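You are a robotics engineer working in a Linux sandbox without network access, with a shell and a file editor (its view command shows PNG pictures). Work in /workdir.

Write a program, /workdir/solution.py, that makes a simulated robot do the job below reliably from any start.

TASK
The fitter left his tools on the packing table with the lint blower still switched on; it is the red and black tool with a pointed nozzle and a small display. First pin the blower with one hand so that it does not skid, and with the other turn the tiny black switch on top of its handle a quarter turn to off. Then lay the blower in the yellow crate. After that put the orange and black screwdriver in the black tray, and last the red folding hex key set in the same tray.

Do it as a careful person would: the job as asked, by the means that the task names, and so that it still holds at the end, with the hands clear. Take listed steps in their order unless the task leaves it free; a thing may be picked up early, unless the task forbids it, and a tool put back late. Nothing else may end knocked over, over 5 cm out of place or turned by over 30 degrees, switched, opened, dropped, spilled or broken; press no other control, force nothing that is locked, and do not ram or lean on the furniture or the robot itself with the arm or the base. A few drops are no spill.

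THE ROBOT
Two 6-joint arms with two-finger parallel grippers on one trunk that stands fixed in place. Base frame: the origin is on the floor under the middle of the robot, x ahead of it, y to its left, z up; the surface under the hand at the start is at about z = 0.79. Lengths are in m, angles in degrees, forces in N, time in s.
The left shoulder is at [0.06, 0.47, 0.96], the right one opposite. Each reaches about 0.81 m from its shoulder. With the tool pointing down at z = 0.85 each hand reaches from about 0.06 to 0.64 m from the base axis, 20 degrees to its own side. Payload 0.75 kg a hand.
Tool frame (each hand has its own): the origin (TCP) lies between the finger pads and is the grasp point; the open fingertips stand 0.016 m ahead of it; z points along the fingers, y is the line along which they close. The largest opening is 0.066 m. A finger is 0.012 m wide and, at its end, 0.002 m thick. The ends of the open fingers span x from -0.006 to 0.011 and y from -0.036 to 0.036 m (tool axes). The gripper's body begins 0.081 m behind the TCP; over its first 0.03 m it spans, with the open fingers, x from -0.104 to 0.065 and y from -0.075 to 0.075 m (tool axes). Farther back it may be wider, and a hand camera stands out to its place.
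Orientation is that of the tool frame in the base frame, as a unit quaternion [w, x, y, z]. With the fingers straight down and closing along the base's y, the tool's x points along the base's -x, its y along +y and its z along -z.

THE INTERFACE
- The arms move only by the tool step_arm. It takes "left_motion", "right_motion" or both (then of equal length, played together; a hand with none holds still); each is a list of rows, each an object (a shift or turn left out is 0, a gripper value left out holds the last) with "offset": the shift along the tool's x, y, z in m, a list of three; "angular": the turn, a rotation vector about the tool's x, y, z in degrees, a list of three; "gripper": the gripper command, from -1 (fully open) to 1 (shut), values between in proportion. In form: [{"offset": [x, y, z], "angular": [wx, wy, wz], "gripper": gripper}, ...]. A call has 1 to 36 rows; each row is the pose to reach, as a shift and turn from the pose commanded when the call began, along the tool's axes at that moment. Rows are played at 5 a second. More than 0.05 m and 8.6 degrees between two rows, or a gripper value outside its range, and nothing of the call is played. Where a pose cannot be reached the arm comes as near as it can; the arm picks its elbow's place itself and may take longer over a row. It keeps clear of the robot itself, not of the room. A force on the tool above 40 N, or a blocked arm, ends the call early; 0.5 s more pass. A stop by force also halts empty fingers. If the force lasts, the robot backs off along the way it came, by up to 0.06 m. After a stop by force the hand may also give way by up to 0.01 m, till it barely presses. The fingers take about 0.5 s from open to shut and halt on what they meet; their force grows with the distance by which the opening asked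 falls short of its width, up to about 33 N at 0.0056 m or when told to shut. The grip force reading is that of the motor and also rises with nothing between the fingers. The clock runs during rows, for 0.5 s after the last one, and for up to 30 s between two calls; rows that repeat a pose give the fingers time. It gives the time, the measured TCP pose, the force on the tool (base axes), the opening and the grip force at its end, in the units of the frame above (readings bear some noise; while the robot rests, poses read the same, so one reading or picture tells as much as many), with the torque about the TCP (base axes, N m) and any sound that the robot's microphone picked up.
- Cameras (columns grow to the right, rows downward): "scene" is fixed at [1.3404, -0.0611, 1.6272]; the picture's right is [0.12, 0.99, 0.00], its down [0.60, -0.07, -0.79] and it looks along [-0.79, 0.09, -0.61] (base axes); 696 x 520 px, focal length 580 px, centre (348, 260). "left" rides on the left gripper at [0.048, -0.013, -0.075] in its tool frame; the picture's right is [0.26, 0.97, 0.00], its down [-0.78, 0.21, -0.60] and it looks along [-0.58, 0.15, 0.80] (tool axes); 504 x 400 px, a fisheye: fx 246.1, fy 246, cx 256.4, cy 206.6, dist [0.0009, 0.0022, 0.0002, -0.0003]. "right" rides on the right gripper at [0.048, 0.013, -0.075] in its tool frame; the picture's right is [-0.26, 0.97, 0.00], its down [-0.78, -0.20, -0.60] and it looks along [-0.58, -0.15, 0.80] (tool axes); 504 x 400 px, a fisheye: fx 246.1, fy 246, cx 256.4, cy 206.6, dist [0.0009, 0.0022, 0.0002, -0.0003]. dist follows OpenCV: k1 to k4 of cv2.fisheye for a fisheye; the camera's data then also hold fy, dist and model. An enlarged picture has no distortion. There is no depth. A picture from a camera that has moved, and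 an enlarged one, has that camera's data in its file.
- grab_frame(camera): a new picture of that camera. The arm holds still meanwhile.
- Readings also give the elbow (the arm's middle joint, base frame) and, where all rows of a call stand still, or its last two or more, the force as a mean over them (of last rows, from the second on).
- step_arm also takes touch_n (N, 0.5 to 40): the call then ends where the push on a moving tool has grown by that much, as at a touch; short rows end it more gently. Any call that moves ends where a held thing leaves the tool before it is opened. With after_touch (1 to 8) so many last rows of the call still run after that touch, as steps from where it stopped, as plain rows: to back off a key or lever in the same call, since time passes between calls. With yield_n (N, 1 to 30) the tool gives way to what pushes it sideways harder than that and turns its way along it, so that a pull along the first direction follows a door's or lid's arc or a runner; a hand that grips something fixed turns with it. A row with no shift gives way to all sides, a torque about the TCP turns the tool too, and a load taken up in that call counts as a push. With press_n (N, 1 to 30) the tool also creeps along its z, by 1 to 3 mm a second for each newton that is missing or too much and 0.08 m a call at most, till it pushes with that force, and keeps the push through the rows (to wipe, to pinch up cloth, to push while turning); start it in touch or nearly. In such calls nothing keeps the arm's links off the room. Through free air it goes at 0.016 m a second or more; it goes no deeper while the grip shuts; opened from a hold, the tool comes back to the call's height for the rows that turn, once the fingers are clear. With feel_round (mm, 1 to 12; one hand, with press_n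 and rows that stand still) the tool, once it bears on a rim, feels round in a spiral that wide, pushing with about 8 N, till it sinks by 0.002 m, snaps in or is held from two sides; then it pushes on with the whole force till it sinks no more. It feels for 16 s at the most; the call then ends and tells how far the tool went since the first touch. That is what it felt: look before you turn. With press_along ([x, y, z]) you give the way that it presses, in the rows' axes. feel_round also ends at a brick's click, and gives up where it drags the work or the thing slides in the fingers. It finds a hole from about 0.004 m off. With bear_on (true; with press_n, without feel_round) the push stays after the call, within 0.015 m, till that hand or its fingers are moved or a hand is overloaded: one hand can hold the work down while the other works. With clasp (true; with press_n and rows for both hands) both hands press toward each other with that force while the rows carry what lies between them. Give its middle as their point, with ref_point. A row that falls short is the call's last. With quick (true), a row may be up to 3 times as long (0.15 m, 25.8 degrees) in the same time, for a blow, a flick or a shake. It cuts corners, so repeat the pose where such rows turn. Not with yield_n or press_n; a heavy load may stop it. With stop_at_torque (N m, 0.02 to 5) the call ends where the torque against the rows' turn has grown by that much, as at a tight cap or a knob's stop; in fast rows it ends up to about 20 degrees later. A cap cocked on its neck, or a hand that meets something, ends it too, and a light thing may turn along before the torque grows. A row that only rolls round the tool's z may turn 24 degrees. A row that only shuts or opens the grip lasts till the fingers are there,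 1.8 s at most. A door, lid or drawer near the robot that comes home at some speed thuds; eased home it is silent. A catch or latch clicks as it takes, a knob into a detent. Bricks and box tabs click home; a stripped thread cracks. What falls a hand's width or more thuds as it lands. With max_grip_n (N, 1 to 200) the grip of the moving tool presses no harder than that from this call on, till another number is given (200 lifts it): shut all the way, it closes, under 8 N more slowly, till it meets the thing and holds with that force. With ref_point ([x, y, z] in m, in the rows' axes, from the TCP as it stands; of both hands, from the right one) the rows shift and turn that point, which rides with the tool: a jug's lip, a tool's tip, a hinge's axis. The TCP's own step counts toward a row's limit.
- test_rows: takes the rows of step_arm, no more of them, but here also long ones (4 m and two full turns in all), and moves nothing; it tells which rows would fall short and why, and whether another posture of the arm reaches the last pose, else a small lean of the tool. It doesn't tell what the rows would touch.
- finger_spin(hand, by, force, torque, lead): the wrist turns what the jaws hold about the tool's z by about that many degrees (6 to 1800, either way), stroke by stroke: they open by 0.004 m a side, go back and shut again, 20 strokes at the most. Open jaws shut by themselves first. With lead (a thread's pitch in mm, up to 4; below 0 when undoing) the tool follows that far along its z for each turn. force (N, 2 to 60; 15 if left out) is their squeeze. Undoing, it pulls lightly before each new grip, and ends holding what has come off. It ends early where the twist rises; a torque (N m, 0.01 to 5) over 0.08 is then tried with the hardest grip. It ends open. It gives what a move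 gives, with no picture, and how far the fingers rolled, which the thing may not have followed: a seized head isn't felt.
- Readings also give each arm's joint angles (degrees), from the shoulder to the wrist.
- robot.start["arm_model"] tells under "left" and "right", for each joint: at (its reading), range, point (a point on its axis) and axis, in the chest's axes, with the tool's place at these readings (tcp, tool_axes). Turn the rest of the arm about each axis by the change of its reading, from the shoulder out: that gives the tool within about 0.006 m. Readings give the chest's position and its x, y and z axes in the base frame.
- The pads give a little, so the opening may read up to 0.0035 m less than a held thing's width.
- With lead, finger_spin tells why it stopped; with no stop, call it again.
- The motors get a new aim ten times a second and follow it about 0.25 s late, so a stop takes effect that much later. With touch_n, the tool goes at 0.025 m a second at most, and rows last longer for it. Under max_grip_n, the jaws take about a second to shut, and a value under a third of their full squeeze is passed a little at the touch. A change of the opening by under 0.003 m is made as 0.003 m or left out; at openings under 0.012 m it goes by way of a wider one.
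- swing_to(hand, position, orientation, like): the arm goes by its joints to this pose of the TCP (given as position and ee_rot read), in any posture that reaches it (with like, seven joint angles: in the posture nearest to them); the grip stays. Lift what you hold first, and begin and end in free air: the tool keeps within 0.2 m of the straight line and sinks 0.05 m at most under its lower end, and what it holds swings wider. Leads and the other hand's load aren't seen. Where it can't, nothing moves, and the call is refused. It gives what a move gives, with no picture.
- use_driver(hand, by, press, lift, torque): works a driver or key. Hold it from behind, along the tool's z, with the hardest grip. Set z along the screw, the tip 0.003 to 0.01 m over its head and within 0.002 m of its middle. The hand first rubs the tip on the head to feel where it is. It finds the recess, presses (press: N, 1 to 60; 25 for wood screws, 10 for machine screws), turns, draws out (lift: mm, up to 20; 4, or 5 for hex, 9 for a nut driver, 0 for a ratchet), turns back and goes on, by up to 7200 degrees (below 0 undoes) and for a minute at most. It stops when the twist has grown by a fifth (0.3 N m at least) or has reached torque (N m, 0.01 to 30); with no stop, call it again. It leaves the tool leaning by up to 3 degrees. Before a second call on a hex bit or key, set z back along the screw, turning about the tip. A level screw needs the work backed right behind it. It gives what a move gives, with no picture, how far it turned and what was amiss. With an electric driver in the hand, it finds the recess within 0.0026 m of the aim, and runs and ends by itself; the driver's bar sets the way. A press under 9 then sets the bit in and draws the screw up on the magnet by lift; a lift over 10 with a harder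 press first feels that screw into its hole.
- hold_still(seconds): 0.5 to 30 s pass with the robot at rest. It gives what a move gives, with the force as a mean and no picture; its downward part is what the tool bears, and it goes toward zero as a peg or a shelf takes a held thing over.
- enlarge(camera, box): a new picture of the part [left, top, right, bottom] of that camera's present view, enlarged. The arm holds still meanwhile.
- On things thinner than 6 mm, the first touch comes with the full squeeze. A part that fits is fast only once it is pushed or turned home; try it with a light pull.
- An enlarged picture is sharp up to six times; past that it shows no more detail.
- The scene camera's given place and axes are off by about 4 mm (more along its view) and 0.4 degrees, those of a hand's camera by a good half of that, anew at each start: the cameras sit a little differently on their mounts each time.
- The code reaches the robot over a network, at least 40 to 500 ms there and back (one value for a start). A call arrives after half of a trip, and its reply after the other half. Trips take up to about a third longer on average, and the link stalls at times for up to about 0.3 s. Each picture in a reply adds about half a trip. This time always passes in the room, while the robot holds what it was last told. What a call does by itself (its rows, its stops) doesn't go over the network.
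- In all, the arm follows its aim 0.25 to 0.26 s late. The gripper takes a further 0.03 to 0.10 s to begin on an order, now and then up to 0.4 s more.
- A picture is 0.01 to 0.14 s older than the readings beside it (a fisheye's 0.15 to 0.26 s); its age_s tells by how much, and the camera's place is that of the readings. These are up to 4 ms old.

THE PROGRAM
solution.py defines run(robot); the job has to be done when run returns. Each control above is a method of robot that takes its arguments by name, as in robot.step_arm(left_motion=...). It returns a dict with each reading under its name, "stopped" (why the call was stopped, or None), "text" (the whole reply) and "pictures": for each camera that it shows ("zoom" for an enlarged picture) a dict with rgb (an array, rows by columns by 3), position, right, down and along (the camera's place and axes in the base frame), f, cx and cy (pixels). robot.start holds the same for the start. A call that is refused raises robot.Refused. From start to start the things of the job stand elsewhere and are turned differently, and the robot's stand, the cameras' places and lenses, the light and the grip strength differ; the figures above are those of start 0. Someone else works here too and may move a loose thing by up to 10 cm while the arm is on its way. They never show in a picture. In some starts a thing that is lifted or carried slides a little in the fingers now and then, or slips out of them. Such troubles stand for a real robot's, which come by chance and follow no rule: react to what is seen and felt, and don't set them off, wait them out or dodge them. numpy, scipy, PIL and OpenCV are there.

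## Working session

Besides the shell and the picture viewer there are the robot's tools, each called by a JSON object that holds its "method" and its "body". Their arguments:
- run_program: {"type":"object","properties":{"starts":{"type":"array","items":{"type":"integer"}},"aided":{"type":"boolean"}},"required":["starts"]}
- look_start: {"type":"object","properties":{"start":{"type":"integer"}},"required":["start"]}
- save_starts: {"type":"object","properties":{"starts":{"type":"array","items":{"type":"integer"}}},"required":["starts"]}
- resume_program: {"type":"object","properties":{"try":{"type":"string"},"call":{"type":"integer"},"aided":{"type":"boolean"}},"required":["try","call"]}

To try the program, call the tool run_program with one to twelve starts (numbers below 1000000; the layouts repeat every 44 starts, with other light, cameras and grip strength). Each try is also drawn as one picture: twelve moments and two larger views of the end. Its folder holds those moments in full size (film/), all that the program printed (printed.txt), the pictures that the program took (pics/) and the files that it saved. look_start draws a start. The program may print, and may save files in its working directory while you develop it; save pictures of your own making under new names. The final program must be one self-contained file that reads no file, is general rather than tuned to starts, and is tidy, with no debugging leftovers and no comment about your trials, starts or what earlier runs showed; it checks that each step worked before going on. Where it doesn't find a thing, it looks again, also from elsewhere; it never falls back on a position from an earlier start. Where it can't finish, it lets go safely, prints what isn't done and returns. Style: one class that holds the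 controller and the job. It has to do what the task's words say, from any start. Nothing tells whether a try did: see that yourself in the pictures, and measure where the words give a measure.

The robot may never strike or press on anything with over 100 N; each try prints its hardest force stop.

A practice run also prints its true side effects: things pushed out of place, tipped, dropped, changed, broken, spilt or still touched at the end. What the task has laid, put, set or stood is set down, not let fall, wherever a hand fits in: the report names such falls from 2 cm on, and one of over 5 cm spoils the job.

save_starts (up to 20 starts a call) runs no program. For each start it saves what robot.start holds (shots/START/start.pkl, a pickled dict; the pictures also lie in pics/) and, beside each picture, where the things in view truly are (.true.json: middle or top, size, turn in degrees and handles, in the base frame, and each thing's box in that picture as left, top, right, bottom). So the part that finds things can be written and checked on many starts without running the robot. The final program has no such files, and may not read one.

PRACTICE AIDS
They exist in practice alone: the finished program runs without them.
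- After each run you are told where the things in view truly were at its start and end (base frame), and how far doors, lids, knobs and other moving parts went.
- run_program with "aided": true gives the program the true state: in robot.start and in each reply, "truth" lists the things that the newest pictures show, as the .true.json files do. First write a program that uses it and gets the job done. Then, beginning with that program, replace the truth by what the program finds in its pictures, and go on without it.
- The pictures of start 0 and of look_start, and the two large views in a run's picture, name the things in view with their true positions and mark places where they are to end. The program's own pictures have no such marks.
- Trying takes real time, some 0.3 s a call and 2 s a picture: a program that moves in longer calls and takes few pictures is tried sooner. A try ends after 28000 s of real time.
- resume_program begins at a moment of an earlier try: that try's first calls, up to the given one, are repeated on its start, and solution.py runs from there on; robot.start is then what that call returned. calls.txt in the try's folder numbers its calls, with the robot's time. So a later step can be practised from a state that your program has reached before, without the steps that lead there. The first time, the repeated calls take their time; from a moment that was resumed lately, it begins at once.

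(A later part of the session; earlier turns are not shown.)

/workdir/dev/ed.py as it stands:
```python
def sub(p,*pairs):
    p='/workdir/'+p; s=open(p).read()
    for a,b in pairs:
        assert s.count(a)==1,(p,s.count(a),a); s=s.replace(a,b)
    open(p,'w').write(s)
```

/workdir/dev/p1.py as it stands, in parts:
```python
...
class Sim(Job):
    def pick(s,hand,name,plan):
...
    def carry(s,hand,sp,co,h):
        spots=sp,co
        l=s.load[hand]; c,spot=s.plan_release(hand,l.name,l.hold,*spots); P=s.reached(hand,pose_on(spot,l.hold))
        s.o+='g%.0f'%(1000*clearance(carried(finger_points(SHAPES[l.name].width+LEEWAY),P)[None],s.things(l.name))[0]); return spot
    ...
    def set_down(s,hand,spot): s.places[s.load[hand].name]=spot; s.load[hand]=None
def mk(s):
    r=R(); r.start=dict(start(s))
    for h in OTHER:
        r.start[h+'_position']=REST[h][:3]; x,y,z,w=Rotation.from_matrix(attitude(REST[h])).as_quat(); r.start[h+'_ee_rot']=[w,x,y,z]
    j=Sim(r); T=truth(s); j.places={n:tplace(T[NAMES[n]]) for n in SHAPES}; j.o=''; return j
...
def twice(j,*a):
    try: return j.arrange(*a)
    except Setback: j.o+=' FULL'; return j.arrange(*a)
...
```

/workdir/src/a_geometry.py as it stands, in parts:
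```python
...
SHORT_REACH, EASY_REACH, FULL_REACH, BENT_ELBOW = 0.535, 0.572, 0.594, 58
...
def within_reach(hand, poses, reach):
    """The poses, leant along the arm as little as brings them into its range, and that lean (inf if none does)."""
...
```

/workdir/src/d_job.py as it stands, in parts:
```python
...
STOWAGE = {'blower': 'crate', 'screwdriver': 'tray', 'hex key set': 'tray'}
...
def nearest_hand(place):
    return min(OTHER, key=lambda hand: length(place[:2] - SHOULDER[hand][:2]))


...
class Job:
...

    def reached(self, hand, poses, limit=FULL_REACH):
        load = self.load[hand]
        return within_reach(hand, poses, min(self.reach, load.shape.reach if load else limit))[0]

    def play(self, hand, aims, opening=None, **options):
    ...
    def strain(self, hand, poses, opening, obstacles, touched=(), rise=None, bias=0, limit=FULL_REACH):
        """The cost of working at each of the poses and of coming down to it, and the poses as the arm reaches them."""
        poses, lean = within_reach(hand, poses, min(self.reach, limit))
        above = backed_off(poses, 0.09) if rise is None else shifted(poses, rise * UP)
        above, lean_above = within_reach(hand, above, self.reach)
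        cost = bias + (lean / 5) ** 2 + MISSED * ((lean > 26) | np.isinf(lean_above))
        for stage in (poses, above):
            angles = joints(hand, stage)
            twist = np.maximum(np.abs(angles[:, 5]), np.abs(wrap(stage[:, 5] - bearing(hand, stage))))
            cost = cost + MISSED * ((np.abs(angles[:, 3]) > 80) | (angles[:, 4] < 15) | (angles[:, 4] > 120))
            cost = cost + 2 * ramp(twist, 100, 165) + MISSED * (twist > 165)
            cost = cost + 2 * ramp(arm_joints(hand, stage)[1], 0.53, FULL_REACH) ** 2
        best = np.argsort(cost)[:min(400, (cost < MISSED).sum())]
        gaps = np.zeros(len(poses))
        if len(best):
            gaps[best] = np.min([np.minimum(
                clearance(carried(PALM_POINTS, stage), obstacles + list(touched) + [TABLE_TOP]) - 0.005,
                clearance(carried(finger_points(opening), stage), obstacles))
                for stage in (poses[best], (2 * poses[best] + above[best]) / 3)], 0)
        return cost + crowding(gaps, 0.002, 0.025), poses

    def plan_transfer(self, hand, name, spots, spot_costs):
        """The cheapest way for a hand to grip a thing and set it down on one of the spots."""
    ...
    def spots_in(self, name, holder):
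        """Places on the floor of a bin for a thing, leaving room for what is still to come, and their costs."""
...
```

```bash
cd /workdir && cat src/b_things.py; cat dev/tail.py; cat dev/p1.py; cat build.sh
```

```text
# ---------------------------------------------------------------- the things

DARK, RED, ORANGE, YELLOW, PALE, SEEN = range(6)
ANY = -1
SWITCH_X, SWITCH_TOP, SWITCH_GRIP = -0.0825, 0.06, 0.063
ON, OFF, MARK_RADIUS = 45, 135, 0.0055
PIN_POINT = np.array([0.012, 0.0, 0.036])
BINS = ('crate', 'tray')
FLOOR = 0.004


def tool_shape(parts, bulk, grip, slack, width, reach=FULL_REACH):
    """A tool: its looks as (colour, points, layer), the blocks it fills, where and how wide it is gripped, and how
    far an arm may stretch with its weight."""
    return SimpleNamespace(parts=parts, bulk=bulk, grip=grip, slack=slack, width=width, reach=reach, period=360,
                           grain=0.0035, points=np.vstack([wires(corners) for corners in bulk]))


def on_its_side(shape, angle):
    """A tool that has rolled over by a quarter turn."""
    axes = spin(angle, 0).T
    middle, _, half = solid(shape.bulk[0] @ axes)
    shift = [0, -middle[1], half[2] - middle[2]]
    return tool_shape([(colour, points @ axes + shift, 0) for colour, points, _ in shape.parts],
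                      [corners @ axes + shift for corners in shape.bulk],
                      (shape.grip[0], 2 * half[2] - 0.013), shape.slack, 2 * half[1], shape.reach)


def bin_shape(colour, x, y, height, grain):
    """An open box with a rim, by its half sizes and height in millimetres."""
    parts = [(colour, block(-x, x, -y, y, height - 9.5, height), 1),
             (colour, block(8 - x, x - 8, 8 - y, y - 8, 0, height - 9.5), 0)]
    walls = [block(-x, x, y - 15, y, 0, height), block(-x, x, -y, 15 - y, 0, height),
             block(x - 15, x, -y, y, 0, height), block(-x, 15 - x, -y, y, 0, height)]
    return SimpleNamespace(parts=parts, bulk=walls, period=180, grain=grain, inside=np.array([x - 15, y - 15]) / 1000,
                           height=height / 1000)


SHAPES = {
    'crate': bin_shape(YELLOW, 208, 138, 100, 0.009),
    'tray': bin_shape(DARK, 132.5, 97.5, 60, 0.006),
    'blower': tool_shape(
        [(RED, block(-44.5, 38.5, -28, 28, 0, 34, 9), 0), (DARK, block(-122.5, -39.5, -19, 19, 0, 30, 7), 0),
         (DARK, barrel((38.5, 17, 14), (122, 17, 5.5)), 0), (ANY, block(-28, 22, 24, 31, 8, 24), 0),
         (DARK, block(-28, 23, -14, 14, 34, 36), 1), (ANY, block(-25, 19.5, -10.4, 10.4, 36, 36.1), 2),
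         (ANY, block(-90, -75, -7.5, 7.5, 30, 60), 1)],
        [block(-44.5, 38.5, -28, 28, 0, 36), block(-122.5, -44.5, -19, 19, 0, 30), block(38.5, 122, -10, 10, 5, 29),
         block(-90, -75, -8, 8, 30, 60)], grip=(-0.015, 0.022), slack=(0, -0.012, 0.012), width=0.056,
        reach=0.545),
    'screwdriver': tool_shape(
        [(ORANGE, barrel((-102, 17.5, 8), (-97, 17, 15.5), (-88, 16.5, 17)), 0),
         (ANY, barrel((-88, 16.5, 17), (-74, 16, 17)), 0),
         (DARK, barrel((-74, 16, 17), (-38, 13.5, 16), (-32, 13, 14.5)), 0),
         (ANY, barrel((-32, 13, 14.5), (-22, 12.5, 13)), 0),
         (ORANGE, barrel((-22, 12.5, 13), (-3, 11.5, 13), (1, 11, 4.5)), 0),
         (PALE, barrel((3, 11, 2.8), (84, 6, 2.8)), 0), (DARK, barrel((88, 6, 2.5), (99, 5, 2.5), (102, 5, 1)), 0)],
        [block(-102, 0, -17, 17, 0, 32), block(0, 102, -7, 7, 0, 14)], grip=(-0.055, 0.021), slack=(0,),
        width=0.032),
    'hex key set': tool_shape(
        [(RED, block(-52.3, 52.3, 14.6, 18, 0, 28, 1.4), 0), (RED, block(-52.3, 52.3, -18, -14.6, 0, 28, 1.4), 0),
         (ANY, block(-48, 48, -14.6, 14.6, 4, 25), 0), (YELLOW, block(-44, 34, -12.5, -4.5, 22, 26, 2), 1)],
        [block(-52.5, 52.5, -18, 18, 0, 28)], grip=(0.0, 0.022), slack=(0, -0.02, 0.02), width=0.036),
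}
SIDES = {name: [on_its_side(SHAPES[name], angle) for angle in angles]
         for name, angles in {'blower': (90, -90), 'screwdriver': (), 'hex key set': (90,)}.items()}


def against(shape, background):
    """A shape whose parts in the colour of the background count for nothing."""
    parts = [(ANY if colour == background else colour, points, layer) for colour, points, layer in shape.parts]
    return SimpleNamespace(**{**vars(shape), 'parts': parts})


def origin(places):
    return np.stack([places[..., 0], places[..., 1], TABLE + places[..., 3]], -1)


def lie(places):
    """A thing's axes at these places."""
    return spin(places[..., 2]) @ spin(places[..., 4], 1)


def propped(place):
    """Whether a thing rests on a rim or on another thing."""
    return place[3] > 0.03 or abs(place[4]) > 6


def pose_on(places, relative):
    """The hand's poses for poses given in a thing's own frame."""
    position = origin(places) + (lie(places) @ relative[..., :3, None])[..., 0]
    tilt = relative[..., 3:5] + np.multiply.outer(places[..., 4], [0, 1])
    tilt = (spin(places[..., 2])[..., :2, :2] @ tilt[..., None])[..., 0]
    return np.concatenate([position, tilt, (places[..., 2] + relative[..., 5])[..., None]], -1)


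def hold_on(place, pose):
    """The hand's pose in a thing's frame after the fingers have shut on it, which squares and centres the thing."""
    axes = attitude(pose)
    along, _, height = (pose[:3] - origin(place)) @ lie(place)
    yaw = 180.0 * (abs(wrap(pose[5] - place[2])) > 90)
    return np.r_[along, 0, height, 0, -place[4], yaw] + leaning(np.degrees(np.arctan2(-axes[2, 0], -axes[2, 2])), yaw)


def place_under(pose, hold):
    """The place on the table straight beneath a held thing."""
    axes = attitude(pose) @ attitude(hold).T
    return np.r_[(pose[:3] - axes @ hold[:3])[:2], np.degrees(np.arctan2(axes[1, 0], axes[0, 0])), 0, 0]


def in_hand(points, hold):
    """A held thing's points in the tool's frame."""
    return (points - hold[:3]) @ attitude(hold)


def bulk_of(shape, place):
    """The boxes that a thing fills, drawn out downward so that nothing seems to fit under it."""
    return [solid(np.vstack([corners, corners - 0.03 * UP]), origin(place), lie(place)) for corners in shape.bulk]


def bulk_of_hand(pose, opening):
    return [solid(corners, pose[:3], attitude(pose)) for corners in PALM + fingers(opening)]


def posed(points, place, pivot=None):
    """Where a thing's points lie. Two more values in its place tilt them about a pivot, as a tilted hand sees them."""
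    points = origin(place)[..., None, :] + points @ np.swapaxes(lie(place), -1, -2)
    return points if pivot is None else pivot + (points - pivot) @ turn([place[5], place[6], 0]).T




# ==== DEV TAIL
import pickle as _pk, traceback as _tb, sys as _sys
_LOG, _TXT, _T, _N = [], [], {}, [0]
_NAMES={'blower':'lint blower','screwdriver':'cross screwdriver','hex key set':'hex key set','crate':'steamed yarn crate','tray':'condensate tray'}
def _f(a,k=1,n=0): return '['+' '.join('%.*f'%(n,x*k) for x in a)+']'
def _p(p): return _f(p[:3],1000)+_f(p[3:])
def _say(*a): _TXT.append(' '.join(str(x) for x in a))
_call=Job.call
def _c(self,control,**kw):
    o=_call(self,control,**kw); _N[0]+=1
    for t in o.get('truth',[]):
        if 'top' in t or t['name'] not in ('steamed yarn crate','condensate tray'): _T[t['name']]=t
    st=[]; fr=_sys._getframe(1)
    while fr:
        if 'self' in fr.f_locals and fr.f_code.co_name[0]!='_' and isinstance(fr.f_locals['self'],Job): st.append(fr.f_code.co_name)
        fr=fr.f_back
    where='/'.join(x for x in st[::-1][1:] if x not in('play','view'))
    _LOG.append(dict(n=_N[0],control=control,kw=kw,where=where,now={k:v for k,v in self.now.items() if k not in('pictures','arm_model')},truth=dict(_T),places={k:np.array(v) for k,v in self.places.items()},
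        load={h:(l.name,np.array(l.hold)) for h,l in self.load.items() if l},pictures={c:{k:v for k,v in p.items() if k!='rgb'} for c,p in o.get('pictures',{}).items()}))
    extra=[l for l in o['text'].split('\n') if l and not l.startswith(('stopped','left_','right_','clock','chest','left joints','right joints'))]
    if control in('step_arm','swing_to'):
        h='left' if 'left_motion' in kw or kw.get('hand')=='left' else 'right'
        _say(_N[0],'t%.1f'%o['clock'],where,h[0].upper(),len(kw.get(h+'_motion',[])),_p(self.pose(h)),'F'+_f(o[h+'_force']),'Tz%.2f'%o[h+'_wrist_torque'][2],'w%.1f/%.0f'%(o[h+'_width']*1000,o[h+'_finger_force']),'STOP '+o['stopped'].split('): ')[-1][:45] if o['stopped'] else '',*extra)
    elif control not in('grab_frame','enlarge','hold_still'): _say(_N[0],control,where,*extra)
    return o
Job.call=_c
_move=Job.move
def _m(self,hand,*stops,**kw):
    n=len(_TXT); r=_move(self,hand,*stops,**kw)
    if len(_TXT)>n: _TXT[-1]+=' err'+_f(self.pose(hand)[:3]-stops[-1][:3],1000,1)
    return r
Job.move=_m
def _wrap(name,fmt):
    if not hasattr(Job,name): return
    old=getattr(Job,name)
    def new(self,*a,**kw):
        r=old(self,*a,**kw)
        try: _say('  ',name,fmt(self,r,*a,**kw))
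        except Exception as e: _say('  ',name,'fmt',repr(e))
        return r
    setattr(Job,name,new)
def _err(name,place):
    t=_T.get(_NAMES[name])
    if not t: return ''
    c=t.get('centre') or t['top']; return 'err'+_f([(place[0]-c[0])*1000,(place[1]-c[1])*1000,wrap(place[2]-t['yaw'],SHAPES[name].period)],1,1)
def _pl(p): return _f(np.array(p[:4])*[1000,1000,1,1000],1,1)+('p%.0f'%p[4] if abs(p[4])>1 else '')
_wrap('recognise',lambda s,r,v,name,*a,**k:'#%d %s '%(_N[0],name)+('None' if r is None else '%s tilt%s m%.2f v%.2f %s'%(_pl(r.place)+('' if r.shape is SHAPES[name] else 'SIDE'),_f(r.tilt,1,1),r.match,r.visible,_err(name,r.place))))
_wrap('survey',lambda s,r,names,*a,**k:str(r)+' '.join(n+_pl(s.places[n])+_err(n,s.places[n]) for n in names if n in s.places))
_wrap('plan_transfer',lambda s,r,h,n,*a,**k:'%s %s %.1f %s'%(h,n,r.cost,_p(r.grip) if r.cost<MISSED else ''))
_wrap('plan_switch',lambda s,r:'%.1f %s'%(r.cost,_p(r.pin)+_p(r.grip) if r.cost<MISSED else ''))
_wrap('read_switch',lambda s,r,*a,**k:'#%d %s truth %s'%(_N[0],r and 'c%.2f a%d %s'%(r.contrast,r.angle,_f(r.offset,1000,1)),_T.get('lint blower switch',{}).get('now')))
_wrap('check_pin',lambda s,r,*a,**k:_f(r,1000,1))
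_wrap('review_hold',lambda s,r,h:'#%d m%.2f hold%s truetilt %s'%(_N[0],r.match,_p(s.load[h].hold),_T.get(_NAMES[s.load[h].name],{}).get('tilt')))
_wrap('plan_release',lambda s,r,*a,**k:None) if 0 else 0
_wrap('ease',lambda s,r,h:'%.3f'%s.reach)
_init=Setback.__init__
def _si(self,*a): _say('!!',*a); _init(self,*a)
Setback.__init__=_si
_run=run
def run(robot):
    try: _run(robot); print('t%.0f'%_LOG[-1]['now']['clock'])
    except Exception:
        _say(_tb.format_exc()); print(_tb.format_exc()[-600:])
    finally:
        open('log.txt','w').write('\n'.join(_TXT)+'\n'); _pk.dump(_LOG,open('log.pkl','wb'))
from lib import *; from lay import *; import time
class R: pass
class Sim(Job):
    def pick(s,hand,name,plan):
        P=s.reached(hand,pose_on(s.places[name],plan.grip),SHAPES[name].reach); s.load[hand]=SimpleNamespace(name=name,shape=SHAPES[name],hold=hold_on(s.places[name],P))
        s.o+=' %s%.0f(a%.0f p%.0f l%.0f)'%(hand[0],plan.cost,wrap(plan.grip[5],180),length(plan.grip[3:5]),within_reach(hand,pose_on(s.places[name],plan.grip),min(s.reach,SHAPES[name].reach))[1])
    def carry(s,hand,sp,co,h):
        spots=sp,co
        l=s.load[hand]; c,spot=s.plan_release(hand,l.name,l.hold,*spots); P=s.reached(hand,pose_on(spot,l.hold))
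        s.o+='g%.0f'%(1000*clearance(carried(finger_points(SHAPES[l.name].width+LEEWAY),P)[None],s.things(l.name))[0]); return spot
    def review_hold(s,h): pass
    def set_down(s,hand,spot): s.places[s.load[hand].name]=spot; s.load[hand]=None
def mk(s):
    r=R(); r.start=dict(start(s))
    for h in OTHER:
        r.start[h+'_position']=REST[h][:3]; x,y,z,w=Rotation.from_matrix(attitude(REST[h])).as_quat(); r.start[h+'_ee_rot']=[w,x,y,z]
    j=Sim(r); T=truth(s); j.places={n:tplace(T[NAMES[n]]) for n in SHAPES}; j.o=''; return j
def jolt(j,n,rng):
    for _ in range(99):
        a=rng.uniform(0,7); p=j.places[n]+[.09*np.cos(a),.09*np.sin(a),0,0,0]
        if clearance(posed(SHAPES[n].points,p)[None],j.things(n))[0]>.02 and .24<p[0]<.68: j.places[n]=p; return
def twice(j,*a):
    try: return j.arrange(*a)
    except Setback: j.o+=' FULL'; return j.arrange(*a)
if __name__=='__main__':
  seed=int(sys.argv[3]) if len(sys.argv)>3 else 0; rng=np.random.default_rng(seed)
  for s in range(int(sys.argv[1]),int(sys.argv[2])):
    j=mk(s); t=time.time()
    try:
        if seed: jolt(j,'blower',rng)
        p=twice(j,'blower',j.plan_switch); j.o+=' sw%.0f'%p.cost
        for n,b in STOWAGE.items():
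            if seed and n!='blower': jolt(j,n,rng)
            h=nearest_hand(j.places[b]); j.o+=' |'
            j.pick(h,n,twice(j,n,lambda:j.plan_transfer(h,n,*j.spots_in(n,b)))); j.set_down(h,j.carry(h,*j.spots_in(n,b),0)); j.stowed.add(n)
    except Setback as e: j.o+=' FAIL %s'%{k:j.places[k][:3].round(2).tolist() for k in STOWAGE}
    print('%2d'%s,j.o,'%.0fs'%(time.time()-t),flush=True)
#!/bin/bash
cd /workdir; cat src/*.py > solution.py; [ "$1" = final ] || cat dev/tail.py >> solution.py; python -c "import ast;ast.parse(open('solution.py').read())"; wc -l solution.py
```

```bash
cd /workdir/dev && cat ed.py && python - <<'E'
from ed import *
sub('src/d_job.py',
("""    def reached(self, hand, poses, limit=FULL_REACH):
        load = self.load[hand]
        return within_reach(hand, poses, min(self.reach, load.shape.reach if load else limit))[0]
""","""    def stretch(self, limit):
        \"\"\"How far an arm may stretch. A heavy thing's limit is dropped once nothing else has served.\"\"\"
        return FULL_REACH if self.reach == FULL_REACH else min(self.reach, limit)

    def reached(self, hand, poses, limit=FULL_REACH):
        load = self.load[hand]
        return within_reach(hand, poses, self.stretch(load.shape.reach if load else limit))[0]
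"""),
("poses, lean = within_reach(hand, poses, min(self.reach, limit))","poses, lean = within_reach(hand, poses, self.stretch(limit))"))
E
sed -i 's/min(s.reach,SHAPES\[name\].reach)/s.stretch(SHAPES[name].reach)/' p1.py; cd .. && ./build.sh && cd dev && (python p1.py 0 44 1 > p1_s1.txt & python p1.py 0 44 2 > p1_s2.txt; wait); grep -h -E "FAIL|FULL" p1_s1.txt p1_s2.txt; cat p1a.txt p1b.txt | cut -c1-150 | head -50
```

```text
def sub(p,*pairs):
    p='/workdir/'+p; s=open(p).read()
    for a,b in pairs:
        assert s.count(a)==1,(p,s.count(a),a); s=s.replace(a,b)
    open(p,'w').write(s)
1367 solution.py
 0  sw5 | l0(a0 p0 l0)g41 | r7(a0 p8 l0)g19 | FULL l37(a-24 p45 l11)g98g98 r2(a0 p8 l0)g17 5s
 5  sw1 | l0(a0 p0 l0)g41 | r10(a0 p0 l0)g18 | FULL r16(a-12 p45 l3)g54g54 r6(a0 p15 l0)g19 6s
28  sw2 | l0(a0 p0 l0)g41 | r8(a0 p0 l0)g18 | FULL r17(a12 p45 l4)g154g154 r5(a0 p0 l0)g10 6s
33  sw76 | FULL l12(a0 p30 l5)g41 | r7(a0 p0 l0)g18 | r8(a0 p22 l0)g16 3s
 0  sw5 | l0(a0 p0 l0)g41 | r7(a0 p8 l0)g19 | r17(a24 p38 l10)g79g79 r2(a0 p8 l0)g17 6s
 1  sw7 | l0(a0 p8 l0)g41 | r14(a0 p8 l0)g14 | r10(a0 p30 l1)g10 3s
 2  sw8 | l5(a0 p15 l5)g40 | r7(a0 p8 l0)g20 | r6(a0 p15 l5)g15 3s
 3  r3(a0 p0 l2)g91g91 sw3 | l0(a0 p8 l0)g41 | r8(a0 p0 l0)g18 | r6(a0 p15 l0)g19 5s
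 4  sw3 | l5(a0 p15 l6)g38 | r7(a0 p0 l0)g18 | r3(a0 p15 l0)g14 3s
 5  sw2 | l1(a0 p0 l3)g41 | r10(a0 p8 l0)g14 | r8(a0 p38 l4)g46g46 r1(a0 p8 l0)g17 5s
 6  r2(a0 p0 l0)g151g151 sw2 | l0(a0 p8 l0)g41 | r7(a0 p0 l0)g18 | r5(a0 p8 l0)g13 4s
 7  sw4 | l2(a0 p15 l0)g39 | r7(a0 p8 l0)g20 | r4(a0 p8 l0)g17 4s
 8  r3(a0 p0 l0)g137g137 sw3 | l0(a0 p8 l0)g41 | r7(a0 p8 l0)g19 | r3(a0 p15 l0)g18 4s
 9  sw3 | l4(a0 p15 l5)g38 | r8(a0 p0 l0)g16 | r14(a0 p30 l3)g11 2s
10  l1(a0 p0 l0)g92g92 sw5 | l0(a0 p0 l0)g41 | r8(a0 p8 l0)g20 | r6(a0 p8 l0)g14 4s
11  r5(a0 p8 l0)g144g144 sw3 | l1(a0 p8 l3)g37 | r7(a0 p8 l0)g19 | r10(a0 p30 l2)g13 3s
12  r4(a0 p15 l3)g102g102 sw3 | l0(a0 p8 l0)g41 | r7(a0 p8 l0)g20 | r8(a0 p15 l0)g11 3s
13  r5(a0 p15 l0)g49g49 sw4 | l3(a0 p8 l5)g41 | r7(a0 p8 l0)g19 | r2(a0 p8 l0)g17 4s
14  sw1 | l0(a0 p0 l0)g41 | r7(a0 p8 l0)g19 | r8(a0 p15 l2)g18 4s
15  r1(a0 p0 l0)g107g107 sw2 | l0(a0 p8 l0)g41 | r8(a0 p8 l0)g19 | r8(a0 p22 l0)g18 5s
16  sw2 | l0(a0 p0 l0)g41 | r7(a0 p8 l0)g20 | r11(a0 p30 l4)g11 3s
17  r3(a0 p0 l0)g58g58 sw3 | l0(a0 p8 l0)g41 | r7(a0 p8 l0)g19 | r1(a0 p8 l0)g17 5s
18  sw3 | l2(a0 p8 l4)g38 | r9(a0 p0 l0)g18 | r5(a0 p0 l0)g10 4s
19  l1(a0 p0 l0)g82g82 sw1 | l0(a0 p0 l0)g41 | r7(a0 p0 l0)g18 | l6(a0 p22 l0)g45g45 r7(a0 p15 l0)g19 7s
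20  r6(a0 p8 l0)g56g56 sw4 | l3(a0 p15 l0)g41 | r9(a0 p0 l0)g18 | r11(a12 p22 l2)g16 4s
21  sw3 | l3(a0 p8 l7)g37 | r7(a0 p8 l0)g20 | r6(a0 p15 l0)g19 3s
22  r2(a0 p15 l0)g1000g1000 sw5 | l0(a0 p8 l0)g41 | r7(a0 p8 l0)g19 | r7(a0 p22 l0)g8 5s
23  r2(a0 p15 l0)g1000g1000 sw2 | l0(a0 p0 l0)g41 | r9(a0 p0 l0)g18 | r17(a24 p38 l10)g1000g1000 r7(a0 p15 l0)g11 8s
24  sw9 | l8(a0 p30 l4)g41 | r7(a0 p8 l0)g20 | r9(a0 p15 l5)g20 2s
25  sw1 | l0(a0 p0 l0)g41 | r7(a0 p0 l0)g18 | r7(a0 p22 l0)g16 3s
26  sw2 | l0(a0 p0 l0)g41 | r7(a0 p8 l0)g19 | r9(a0 p38 l6)g78g78 r1(a0 p8 l0)g17 5s
27  r5(a0 p0 l0)g98g98 sw4 | l2(a0 p15 l0)g41 | r9(a0 p8 l0)g14 | r1(a0 p8 l0)g17 4s
28  sw2 | l0(a0 p0 l0)g41 | r9(a0 p8 l0)g14 | r8(a0 p38 l6)g116g116 r1(a0 p8 l0)g17 6s
29  sw2 | l4(a0 p15 l4)g40 | r7(a0 p8 l0)g19 | r3(a0 p8 l0)g17 3s
30  r1(a0 p0 l0)g151g151 sw2 | l0(a0 p8 l0)g42 | r10(a0 p0 l0)g18 | r7(a0 p22 l0)g16 5s
31  sw1 | l1(a0 p8 l2)g41 | r7(a0 p8 l0)g20 | r4(a0 p15 l0)g18 3s
32  sw1 | l0(a0 p0 l0)g41 | r7(a0 p8 l0)g19 | r9(a0 p30 l6)g42g42 r3(a0 p0 l0)g15 6s
33  sw16 | l10(a0 p30 l3)g41 | r8(a0 p0 l0)g18 | r7(a0 p15 l0)g18 3s
34  sw2 | l1(a0 p0 l3)g53 | r7(a0 p8 l0)g20 | r7(a0 p15 l0)g19 3s
35  sw4 | l8(a0 p15 l10)g38 | r7(a0 p0 l0)g18 | r8(a0 p15 l0)g18 4s
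36  sw4 | l6(a0 p22 l3)g40 | r8(a0 p8 l0)g19 | r5(a0 p15 l0)g19 3s
37  sw4 | l1(a0 p8 l2)g37 | r7(a0 p0 l0)g18 | r12(a-12 p15 l9)g17 4s
38  sw10 | l8(a0 p30 l0)g45 | r7(a0 p8 l0)g20 | r9(a0 p30 l0)g14 3s
39  r3(a0 p8 l0)g1000g1000 sw5 | l0(a0 p8 l0)g41 | r8(a0 p8 l0)g19 | r25(a24 p38 l14)g97g97 r5(a0 p8 l0)g16 8s
40  r2(a0 p0 l0)g93g93 sw2 | l0(a0 p8 l0)g41 | r7(a0 p8 l0)g20 | r5(a0 p0 l0)g10 4s
41  r4(a0 p0 l0)g40g40 sw3 | l1(a0 p8 l0)g41 | r7(a0 p0 l0)g18 | r3(a0 p15 l0)g14 4s
42  sw1 | l0(a0 p0 l0)g41 | r8(a0 p8 l0)g19 | l14(a12 p38 l9)g48g48 r4(a0 p0 l0)g15 5s
43  r2(a0 p0 l0)g1000g1000 sw2 | l0(a0 p8 l0)g41 | r7(a0 p0 l0)g18 | r4(a0 p15 l0)g18 5s
```

```bash
cd /workdir/dev && python - <<'E'
from p1 import *
for s,pl in ((24,(0.65,0.08,-78)),(33,(0.60,-0.04,-49))):
    j=mk(s); j.places['blower'][:3]=pl
    try:
        p=twice(j,'blower',j.plan_switch); j.o+=' sw%.0f'%p.cost
        for n,b in STOWAGE.items():
            h=nearest_hand(j.places[b]); j.o+=' |'
            j.pick(h,n,twice(j,n,lambda:j.plan_transfer(h,n,*j.spots_in(n,b)))); j.set_down(h,j.carry(h,*j.spots_in(n,b),0)); j.stowed.add(n)
    except Setback as e: j.o+=' FAIL'
    print(s,j.o)
E
```

```text
24  FULL l18(a0 p30 l10)g109g109 sw2 | l0(a0 p0 l0)g41 | r7(a0 p8 l0)g20 | r9(a0 p8 l4)g20
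33  FULL l16(a0 p38 l1)g58g58 sw3 | l0(a0 p8 l0)g41 | r8(a0 p0 l0)g18 | r8(a0 p22 l0)g16
```

{"method": "run_program", "body": {"starts": [24,35,36,38,40,41,43,0,2,4,6,23], "aided": true}}

```text
start 24: the program ran to its end; ended at 237 s after 127 calls; force stops 0; side effects: none; picture: runs/015_start24/film.png
truly, at the start (base frame, m): lint blower middle [0.564, 0.063, 0.807], turned -78.0 degrees; lint blower switch middle [0.547, 0.144, 0.835], turned to 90.0 degrees (shut 0.0, open 90.0); steamed yarn crate top [0.465, 0.44, 0.794], turned 15.0 degrees; cross screwdriver middle [0.394, -0.156, 0.805], turned 10.0 degrees; condensate tray top [0.474, -0.389, 0.794], turned -80.0 degrees; hex key set middle [0.603, -0.127, 0.804], turned 176.0 degrees; condensate tray middle [0.474, -0.389, 0.82], turned -80.0 degrees
truly, at the end (base frame, m): lint blower middle [0.474, 0.465, 0.811], turned 29.0 degrees; lint blower switch middle [0.402, 0.424, 0.839], turned to 0.0 degrees (shut 0.0, open 90.0); steamed yarn crate top [0.465, 0.44, 0.794], turned 15.0 degrees; cross screwdriver middle [0.508, -0.38, 0.809], turned 84.0 degrees; condensate tray top [0.474, -0.389, 0.794], turned -80.0 degrees; hex key set middle [0.455, -0.357, 0.808], turned 86.0 degrees; condensate tray middle [0.474, -0.389, 0.82], turned -80.0 degrees
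truly, parts that move: lint blower switch turns from 0 (shut) to 90 (open) degrees: 90 at the start, -0 to 90 on the way, 0 at the end
Done.
t237

start 35: the program ran to its end; ended at 243 s after 133 calls; force stops 0; side effects: none; picture: runs/015_start35/film.png
truly, at the start (base frame, m): lint blower middle [0.464, 0.004, 0.807], turned -105.0 degrees; lint blower switch middle [0.484, 0.083, 0.835], turned to 90.0 degrees (shut 0.0, open 90.0); steamed yarn crate top [0.564, 0.441, 0.794], turned 153.0 degrees; cross screwdriver middle [0.404, -0.296, 0.805], turned 95.0 degrees; condensate tray top [0.633, -0.421, 0.794], turned -48.0 degrees; hex key set middle [0.5, -0.191, 0.804], turned 41.0 degrees; condensate tray middle [0.633, -0.421, 0.82], turned -48.0 degrees
truly, at the end (base frame, m): lint blower middle [0.537, 0.469, 0.811], turned 121.0 degrees; lint blower switch middle [0.58, 0.399, 0.839], turned to 0.0 degrees (shut 0.0, open 90.0); steamed yarn crate top [0.564, 0.441, 0.794], turned 153.0 degrees; cross screwdriver middle [0.619, -0.442, 0.809], turned -65.0 degrees; condensate tray top [0.634, -0.421, 0.794], turned -48.0 degrees; hex key set middle [0.7, -0.438, 0.808], turned -30.0 degrees
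truly, parts that move: lint blower switch turns from 0 (shut) to 90 (open) degrees: 90 at the start, -0 to 90 on the way, 0 at the end
Done.
t243

start 36: the program ran to its end; ended at 235 s after 126 calls; force stops 0; side effects: none; picture: runs/015_start36/film.png
truly, at the start (base frame, m): lint blower middle [0.429, -0.048, 0.807], turned -87.0 degrees; lint blower switch middle [0.424, 0.034, 0.835], turned to 90.0 degrees (shut 0.0, open 90.0); steamed yarn crate top [0.469, 0.428, 0.794], turned -4.0 degrees; cross screwdriver middle [0.365, -0.3, 0.805], turned -91.0 degrees; condensate tray top [0.578, -0.445, 0.794], turned 46.0 degrees; hex key set middle [0.567, -0.161, 0.804], turned 34.0 degrees; condensate tray middle [0.578, -0.445, 0.82], turned 46.0 degrees
truly, at the end (base frame, m): lint blower middle [0.452, 0.456, 0.811], turned 160.0 degrees; lint blower switch middle [0.53, 0.428, 0.839], turned to 0.0 degrees (shut 0.0, open 90.0); steamed yarn crate top [0.469, 0.428, 0.794], turned -4.0 degrees; cross screwdriver middle [0.555, -0.425, 0.809], turned -149.0 degrees; condensate tray top [0.578, -0.445, 0.794], turned 46.0 degrees; hex key set middle [0.576, -0.489, 0.808], turned 30.0 degrees; steamed yarn crate middle [0.469, 0.428, 0.84], turned -4.0 degrees
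truly, parts that move: lint blower switch turns from 0 (shut) to 90 (open) degrees: 90 at the start, -0 to 90 on the way, 0 at the end
Done.
t235

start 38: the program ran to its end; ended at 290 s after 131 calls; force stops 1, the hardest at 40 N; side effects: none; picture: runs/015_start38/film.png
truly, at the start (base frame, m): lint blower middle [0.488, -0.043, 0.807], turned -45.0 degrees; lint blower switch middle [0.429, 0.016, 0.835], turned to 90.0 degrees (shut 0.0, open 90.0); steamed yarn crate top [0.446, 0.32, 0.794], turned -150.0 degrees; cross screwdriver middle [0.366, -0.232, 0.805], turned -26.0 degrees; condensate tray top [0.648, -0.54, 0.794], turned -174.0 degrees; hex key set middle [0.666, -0.219, 0.804], turned -151.0 degrees; steamed yarn crate middle [0.446, 0.32, 0.84], turned -150.0 degrees
truly, at the end (base frame, m): lint blower middle [0.452, 0.296, 0.811], turned 14.0 degrees; lint blower switch middle [0.372, 0.276, 0.839], turned to 0.0 degrees (shut 0.0, open 90.0); steamed yarn crate top [0.446, 0.321, 0.794], turned -150.0 degrees; cross screwdriver middle [0.646, -0.504, 0.809], turned 19.0 degrees; condensate tray top [0.649, -0.54, 0.794], turned -174.0 degrees; hex key set middle [0.688, -0.56, 0.808], turned -174.0 degrees; steamed yarn crate middle [0.446, 0.321, 0.84], turned -150.0 degrees
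truly, parts that move: lint blower switch turns from 0 (shut) to 90 (open) degrees: 90 at the start, -0 to 90 on the way, 0 at the end
Done.
t290

start 40: the program ran to its end; ended at 337 s after 207 calls; force stops 0; side effects: none; picture: runs/015_start40/film.png
truly, at the start (base frame, m): lint blower middle [0.441, -0.163, 0.807], turned -91.0 degrees; lint blower switch middle [0.442, -0.081, 0.835], turned to 90.0 degrees (shut 0.0, open 90.0); steamed yarn crate top [0.412, 0.269, 0.794], turned -42.0 degrees; cross screwdriver middle [0.293, -0.437, 0.805], turned 10.0 degrees; condensate tray top [0.535, -0.662, 0.794], turned 147.0 degrees; hex key set middle [0.553, -0.356, 0.804], turned -50.0 degrees; steamed yarn crate middle [0.412, 0.269, 0.84], turned -42.0 degrees; condensate tray middle [0.535, -0.662, 0.82], turned 147.0 degrees; wax ring middle [0.65, -0.196, 0.798], turned -90.0 degrees
truly, at the end (base frame, m): lint blower middle [0.44, 0.264, 0.811], turned -42.0 degrees; lint blower switch middle [0.379, 0.319, 0.839], turned to 0.0 degrees (shut 0.0, open 90.0); steamed yarn crate top [0.412, 0.269, 0.794], turned -42.0 degrees; cross screwdriver middle [0.552, -0.642, 0.809], turned -18.0 degrees; condensate tray top [0.536, -0.663, 0.794], turned 147.0 degrees; hex key set middle [0.55, -0.709, 0.808], turned -19.0 degrees; steamed yarn crate middle [0.412, 0.269, 0.84], turned -42.0 degrees
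truly, parts that move: lint blower switch turns from 0 (shut) to 90 (open) degrees: 90 at the start, -0 to 90 on the way, 0 at the end
Trying again: the right hand was held up.
Trying again: the right hand was held up.
Trying again: the right hand was held up.
Done.
t336

start 41: the program ran to its end; ended at 307 s after 181 calls; force stops 6, the hardest at 40 N; side effects: none; picture: runs/015_start41/film.png
truly, at the start (base frame, m): lint blower middle [0.484, -0.152, 0.807], turned -27.0 degrees; lint blower switch middle [0.41, -0.115, 0.835], turned to 90.0 degrees (shut 0.0, open 90.0); steamed yarn crate top [0.435, 0.303, 0.794], turned -125.0 degrees; cross screwdriver middle [0.352, -0.356, 0.805], turned 105.0 degrees; condensate tray top [0.408, -0.649, 0.794], turned -159.0 degrees; hex key set middle [0.573, -0.353, 0.804], turned -74.0 degrees; steamed yarn crate middle [0.435, 0.303, 0.84], turned -125.0 degrees; condensate tray middle [0.408, -0.649, 0.82], turned -159.0 degrees
truly, at the end (base frame, m): lint blower middle [0.453, 0.27, 0.811], turned 40.0 degrees; lint blower switch middle [0.39, 0.218, 0.839], turned to 0.0 degrees (shut 0.0, open 90.0); steamed yarn crate top [0.435, 0.303, 0.794], turned -125.0 degrees; cross screwdriver middle [0.401, -0.62, 0.809], turned 39.0 degrees; condensate tray top [0.409, -0.65, 0.794], turned -159.0 degrees; hex key set middle [0.462, -0.653, 0.808], turned -159.0 degrees; steamed yarn crate middle [0.435, 0.303, 0.84], turned -125.0 degrees
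truly, parts that move: lint blower switch turns from 0 (shut) to 90 (open) degrees: 90 at the start, -0 to 90 on the way, 0 at the end
Trying again: the blower is somewhere else now.
Trying again: the left hand was held up.
Trying again: the left hand was held up.
Trying again: the left hand was held up.
Trying again: the left hand was held up.
Trying again: the left hand was held up.
Done.
t307

start 43: the program ran to its end; ended at 298 s after 154 calls; force stops 0; side effects: none; picture: runs/015_start43/film.png
truly, at the start (base frame, m): lint blower middle [0.396, -0.153, 0.807], turned -89.0 degrees; lint blower switch middle [0.396, -0.07, 0.835], turned to 90.0 degrees (shut 0.0, open 90.0); steamed yarn crate top [0.467, 0.404, 0.794], turned 130.0 degrees; cross screwdriver middle [0.306, -0.343, 0.805], turned 106.0 degrees; condensate tray top [0.563, -0.564, 0.794], turned -127.0 degrees; hex key set middle [0.625, -0.288, 0.804], turned -7.0 degrees; steamed yarn crate middle [0.467, 0.404, 0.84], turned 130.0 degrees; condensate tray middle [0.563, -0.564, 0.82], turned -127.0 degrees
truly, at the end (base frame, m): lint blower middle [0.493, 0.396, 0.811], turned -50.0 degrees; lint blower switch middle [0.441, 0.46, 0.839], turned to 0.0 degrees (shut 0.0, open 90.0); steamed yarn crate top [0.467, 0.404, 0.794], turned 130.0 degrees; cross screwdriver middle [0.593, -0.583, 0.809], turned 37.0 degrees; condensate tray top [0.564, -0.564, 0.794], turned -127.0 degrees; hex key set middle [0.58, -0.516, 0.808], turned 54.0 degrees; steamed yarn crate middle [0.467, 0.404, 0.84], turned 130.0 degrees
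truly, parts that move: lint blower switch turns from 0 (shut) to 90 (open) degrees: 90 at the start, -0 to 90 on the way, 0 at the end
Trying again: the blower is somewhere else now.
Done.
t298

start 0: the program ran to its end; ended at 288 s after 161 calls; force stops 0; side effects: none; picture: runs/015_start0/film.png
truly, at the start (base frame, m): lint blower middle [0.411, 0.072, 0.807], turned -46.0 degrees; lint blower switch middle [0.354, 0.131, 0.835], turned to 90.0 degrees (shut 0.0, open 90.0); steamed yarn crate top [0.491, 0.564, 0.794], turned -160.0 degrees; cross screwdriver middle [0.264, -0.153, 0.805], turned -117.0 degrees; condensate tray top [0.573, -0.315, 0.794], turned -72.0 degrees; hex key set middle [0.599, -0.054, 0.804], turned -30.0 degrees; wax ring middle [0.65, 0.109, 0.798], turned -90.0 degrees
truly, at the end (base frame, m): lint blower middle [0.478, 0.553, 0.811], turned 21.0 degrees; lint blower switch middle [0.401, 0.523, 0.839], turned to 0.0 degrees (shut 0.0, open 90.0); steamed yarn crate top [0.492, 0.564, 0.794], turned -160.0 degrees; cross screwdriver middle [0.546, -0.323, 0.809], turned -85.0 degrees; condensate tray top [0.573, -0.315, 0.794], turned -72.0 degrees; hex key set middle [0.601, -0.342, 0.812], turned 94.0 degrees
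truly, parts that move: lint blower switch turns from 0 (shut) to 90 (open) degrees: 90 at the start, -0 to 90 on the way, 0 at the end
Trying again: the hex key set slipped out of the right hand.
Done.
t288

start 2: the program ran to its end; ended at 227 s after 134 calls; force stops 0; side effects: none; picture: runs/015_start2/film.png
truly, at the start (base frame, m): lint blower middle [0.468, -0.015, 0.807], turned -34.0 degrees; lint blower switch middle [0.4, 0.031, 0.835], turned to 90.0 degrees (shut 0.0, open 90.0); steamed yarn crate top [0.495, 0.423, 0.794], turned 170.0 degrees; cross screwdriver middle [0.3, -0.221, 0.805], turned 31.0 degrees; condensate tray top [0.405, -0.51, 0.794], turned 63.0 degrees; hex key set middle [0.58, -0.177, 0.804], turned 135.0 degrees; condensate tray middle [0.405, -0.51, 0.82], turned 63.0 degrees
truly, at the end (base frame, m): lint blower middle [0.518, 0.457, 0.811], turned 5.0 degrees; lint blower switch middle [0.436, 0.45, 0.839], turned to 0.0 degrees (shut 0.0, open 90.0); steamed yarn crate top [0.495, 0.423, 0.794], turned 170.0 degrees; cross screwdriver middle [0.434, -0.523, 0.809], turned 47.0 degrees; condensate tray top [0.407, -0.51, 0.794], turned 63.0 degrees; hex key set middle [0.402, -0.466, 0.808], turned 47.0 degrees
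truly, parts that move: lint blower switch turns from 0 (shut) to 90 (open) degrees: 90 at the start, -0 to 90 on the way, 0 at the end
Done.
t227

start 4: the program ran to its end; ended at 222 s after 134 calls; force stops 0; side effects: none; picture: runs/015_start4/film.png
truly, at the start (base frame, m): lint blower middle [0.419, -0.025, 0.807], turned -103.0 degrees; lint blower switch middle [0.437, 0.056, 0.835], turned to 90.0 degrees (shut 0.0, open 90.0); steamed yarn crate top [0.45, 0.311, 0.794], turned -174.0 degrees; cross screwdriver middle [0.316, -0.302, 0.805], turned -54.0 degrees; condensate tray top [0.463, -0.53, 0.794], turned -173.0 degrees; hex key set middle [0.485, -0.312, 0.804], turned 31.0 degrees; steamed yarn crate middle [0.45, 0.311, 0.84], turned -174.0 degrees; condensate tray middle [0.463, -0.53, 0.82], turned -173.0 degrees
truly, at the end (base frame, m): lint blower middle [0.43, 0.333, 0.811], turned 170.0 degrees; lint blower switch middle [0.511, 0.319, 0.839], turned to 0.0 degrees (shut 0.0, open 90.0); steamed yarn crate top [0.45, 0.311, 0.794], turned -174.0 degrees; cross screwdriver middle [0.475, -0.567, 0.809], turned -157.0 degrees; condensate tray top [0.465, -0.53, 0.794], turned -173.0 degrees; hex key set middle [0.432, -0.51, 0.808], turned 22.0 degrees; steamed yarn crate middle [0.45, 0.311, 0.84], turned -174.0 degrees
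truly, parts that move: lint blower switch turns from 0 (shut) to 90 (open) degrees: 90 at the start, -0 to 90 on the way, 0 at the end
Trying again: the screwdriver is somewhere else now.
Done.
t222

start 6: the program ran to its end; ended at 298 s after 153 calls; force stops 0; side effects: none; picture: runs/015_start6/film.png
truly, at the start (base frame, m): lint blower middle [0.431, -0.232, 0.807], turned -86.0 degrees; lint blower switch middle [0.425, -0.15, 0.835], turned to 90.0 degrees (shut 0.0, open 90.0); steamed yarn crate top [0.447, 0.3, 0.794], turned -37.0 degrees; cross screwdriver middle [0.275, -0.34, 0.805], turned 118.0 degrees; condensate tray top [0.526, -0.561, 0.794], turned -4.0 degrees; hex key set middle [0.573, -0.296, 0.804], turned 65.0 degrees; steamed yarn crate middle [0.447, 0.3, 0.84], turned -37.0 degrees; condensate tray middle [0.526, -0.561, 0.82], turned -4.0 degrees
truly, at the end (base frame, m): lint blower middle [0.473, 0.295, 0.811], turned -38.0 degrees; lint blower switch middle [0.408, 0.345, 0.839], turned to 0.0 degrees (shut 0.0, open 90.0); steamed yarn crate top [0.447, 0.3, 0.794], turned -37.0 degrees; cross screwdriver middle [0.526, -0.597, 0.809], turned -22.0 degrees; condensate tray top [0.528, -0.561, 0.794], turned -4.0 degrees; hex key set middle [0.578, -0.549, 0.808], turned -5.0 degrees; steamed yarn crate middle [0.447, 0.3, 0.84], turned -37.0 degrees
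truly, parts that move: lint blower switch turns from 0 (shut) to 90 (open) degrees: 90 at the start, -0 to 90 on the way, 0 at the end
Trying again: the blower is somewhere else now.
Done.
t298

start 23: the program ran to its end; ended at 280 s after 165 calls; force stops 0; side effects: none; picture: runs/015_start23/film.png
truly, at the start (base frame, m): lint blower middle [0.377, -0.013, 0.807], turned -165.0 degrees; lint blower switch middle [0.456, 0.009, 0.835], turned to 90.0 degrees (shut 0.0, open 90.0); steamed yarn crate top [0.501, 0.468, 0.794], turned 100.0 degrees; cross screwdriver middle [0.361, -0.281, 0.805], turned 151.0 degrees; condensate tray top [0.644, -0.463, 0.794], turned -12.0 degrees; hex key set middle [0.673, -0.166, 0.804], turned -40.0 degrees
truly, at the end (base frame, m): lint blower middle [0.518, 0.451, 0.811], turned -94.0 degrees; lint blower switch middle [0.525, 0.533, 0.839], turned to 0.0 degrees (shut 0.0, open 90.0); steamed yarn crate top [0.501, 0.468, 0.794], turned 100.0 degrees; cross screwdriver middle [0.646, -0.482, 0.809], turned -26.0 degrees; condensate tray top [0.648, -0.457, 0.794], turned -12.0 degrees; hex key set middle [0.707, -0.441, 0.808], turned -28.0 degrees
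truly, parts that move: lint blower switch turns from 0 (shut) to 90 (open) degrees: 90 at the start, -0 to 90 on the way, 0 at the end
Done.
t280
```

```bash
cd /workdir && grep -n -B3 -A1 -E "STOP|!!" runs/015_start41/log.txt | cut -c1-230 | head -70
```

```text
56-56 t82.1 switch_off/turn_switch/settle/move L 9 [297 38 848][-3 0 -177] F[2 -4 5] Tz-0.05 w26.0/0  err[0.0 1.4 -1.1]
57-57 t83.3 switch_off/turn_switch/set_fingers L 2 [297 37 848][-3 0 -177] F[2 -4 8] Tz0.04 w8.4/33 
58-58 t87.6 switch_off/turn_switch L 18 [300 37 848][-3 0 -88] F[2 -0 4] Tz-0.29 w8.4/33  heard: click
59:59 t90.1 switch_off/turn_switch L 15 [298 37 848][-3 0 -84] F[3 -3 1] Tz-0.03 w8.6/32 STOP the torque grew by the amount asked; the comm
60-60 t91.5 switch_off/turn_switch/set_fingers L 2 [298 36 848][-3 0 -84] F[3 -6 2] Tz-0.02 w25.6/0 
--
74-74 t114.3 stow/pick/approach/go/move L 8 [341 -3 846][-6 -4 -42] F[-5 8 4] Tz-0.03 w65.6/0  err[-1.9 2.6 -2.1]
75-   recognise #75 blower [418.9 -75.9 318.7 -0.8] tilt[-1.5 1.0] m0.89 v1.00 err[4.9 3.1 5.7]
76-   recognise #77 blower [419.0 -75.9 318.6 -0.9] tilt[-1.6 1.0] m0.89 v1.00 err[5.0 3.1 5.6]
77:!! the blower is somewhere else now
78-78 t120.1 recover/withdraw/rise/go/move L 10 [341 -5 955][-6 -4 -43] F[-2 0 -9] Tz0.04 w65.6/0  err[0.4 -1.7 -5.3]
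--
85-85 t127.8 stow/pick/settle/move L 5 [385 -48 849][-20 -16 -42] F[-12 21 1] Tz0.01 w65.6/0  err[-0.6 0.4 0.0]
86-86 t129.9 stow/pick/settle/move L 8 [396 -61 816][-20 -16 -42] F[-13 19 4] Tz0.11 w65.6/0  err[0.3 -0.6 0.5]
87-87 t131.1 stow/pick/set_fingers L 2 [398 -62 816][-20 -17 -41] F[-7 13 3] Tz-0.02 w55.6/33 
88:88 t133.1 stow/pick/rise/go/move L 8 [393 -54 816][-18 -16 -41] F[-7 12 -2] Tz-0.03 w55.6/33 STOP the force on the tool passed its limit at 40  stops so far: 1, the hardest at 40 N err[-4.1 8.1 -44.9]
89:89 t135.2 stow/pick/rise/go/new/ease L 18 [391 -47 820][-15 -15 -41] F[3 -6 -0] Tz0.07 w55.6/32 STOP the force on the tool passed its limit at 40  stops so far: 2, the hardest at 40 N
90:!! the left hand was held up
91:90 t136.5 recover/put_aside/carry/travel/move L 8 [390 -44 818][-17 -16 -41] F[-12 22 -2] Tz0.05 w55.6/33 STOP the force on the tool passed its limit at 40  stops so far: 3, the hardest at 40 N err[8.8 -3.0 -43.4]
92:!! the left hand was held up
93:91 t137.9 recover/put_aside/carry/travel/move L 8 [390 -42 817][-16 -16 -41] F[-5 9 -1] Tz0.04 w55.6/33 STOP the force on the tool passed its limit at 40  stops so far: 4, the hardest at 40 N err[8.7 -0.2 -43.9]
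94:!! the left hand was held up
95:92 t139.2 recover/put_aside/carry/travel/move L 8 [390 -40 816][-16 -16 -41] F[-5 10 -1] Tz0.01 w55.6/33 STOP the force on the tool passed its limit at 40  stops so far: 5, the hardest at 40 N err[8.5 1.1 -44.7]
96:!! the left hand was held up
97:93 t140.8 recover/put_aside/carry/travel/move L 8 [385 -35 819][-14 -15 -41] F[-2 3 0] Tz0.09 w55.6/33 STOP the force on the tool passed its limit at 40  stops so far: 6, the hardest at 40 N err[3.6 6.8 -42.1]
98:!! the left hand was held up
99-94 t143.1 recover/put_aside/carry/travel/move L 8 [383 -44 871][-19 -19 -45] F[2 -3 4] Tz0.12 w55.6/33  stops so far: 6, the hardest at 40 N err[1.3 -2.4 10.1]
```

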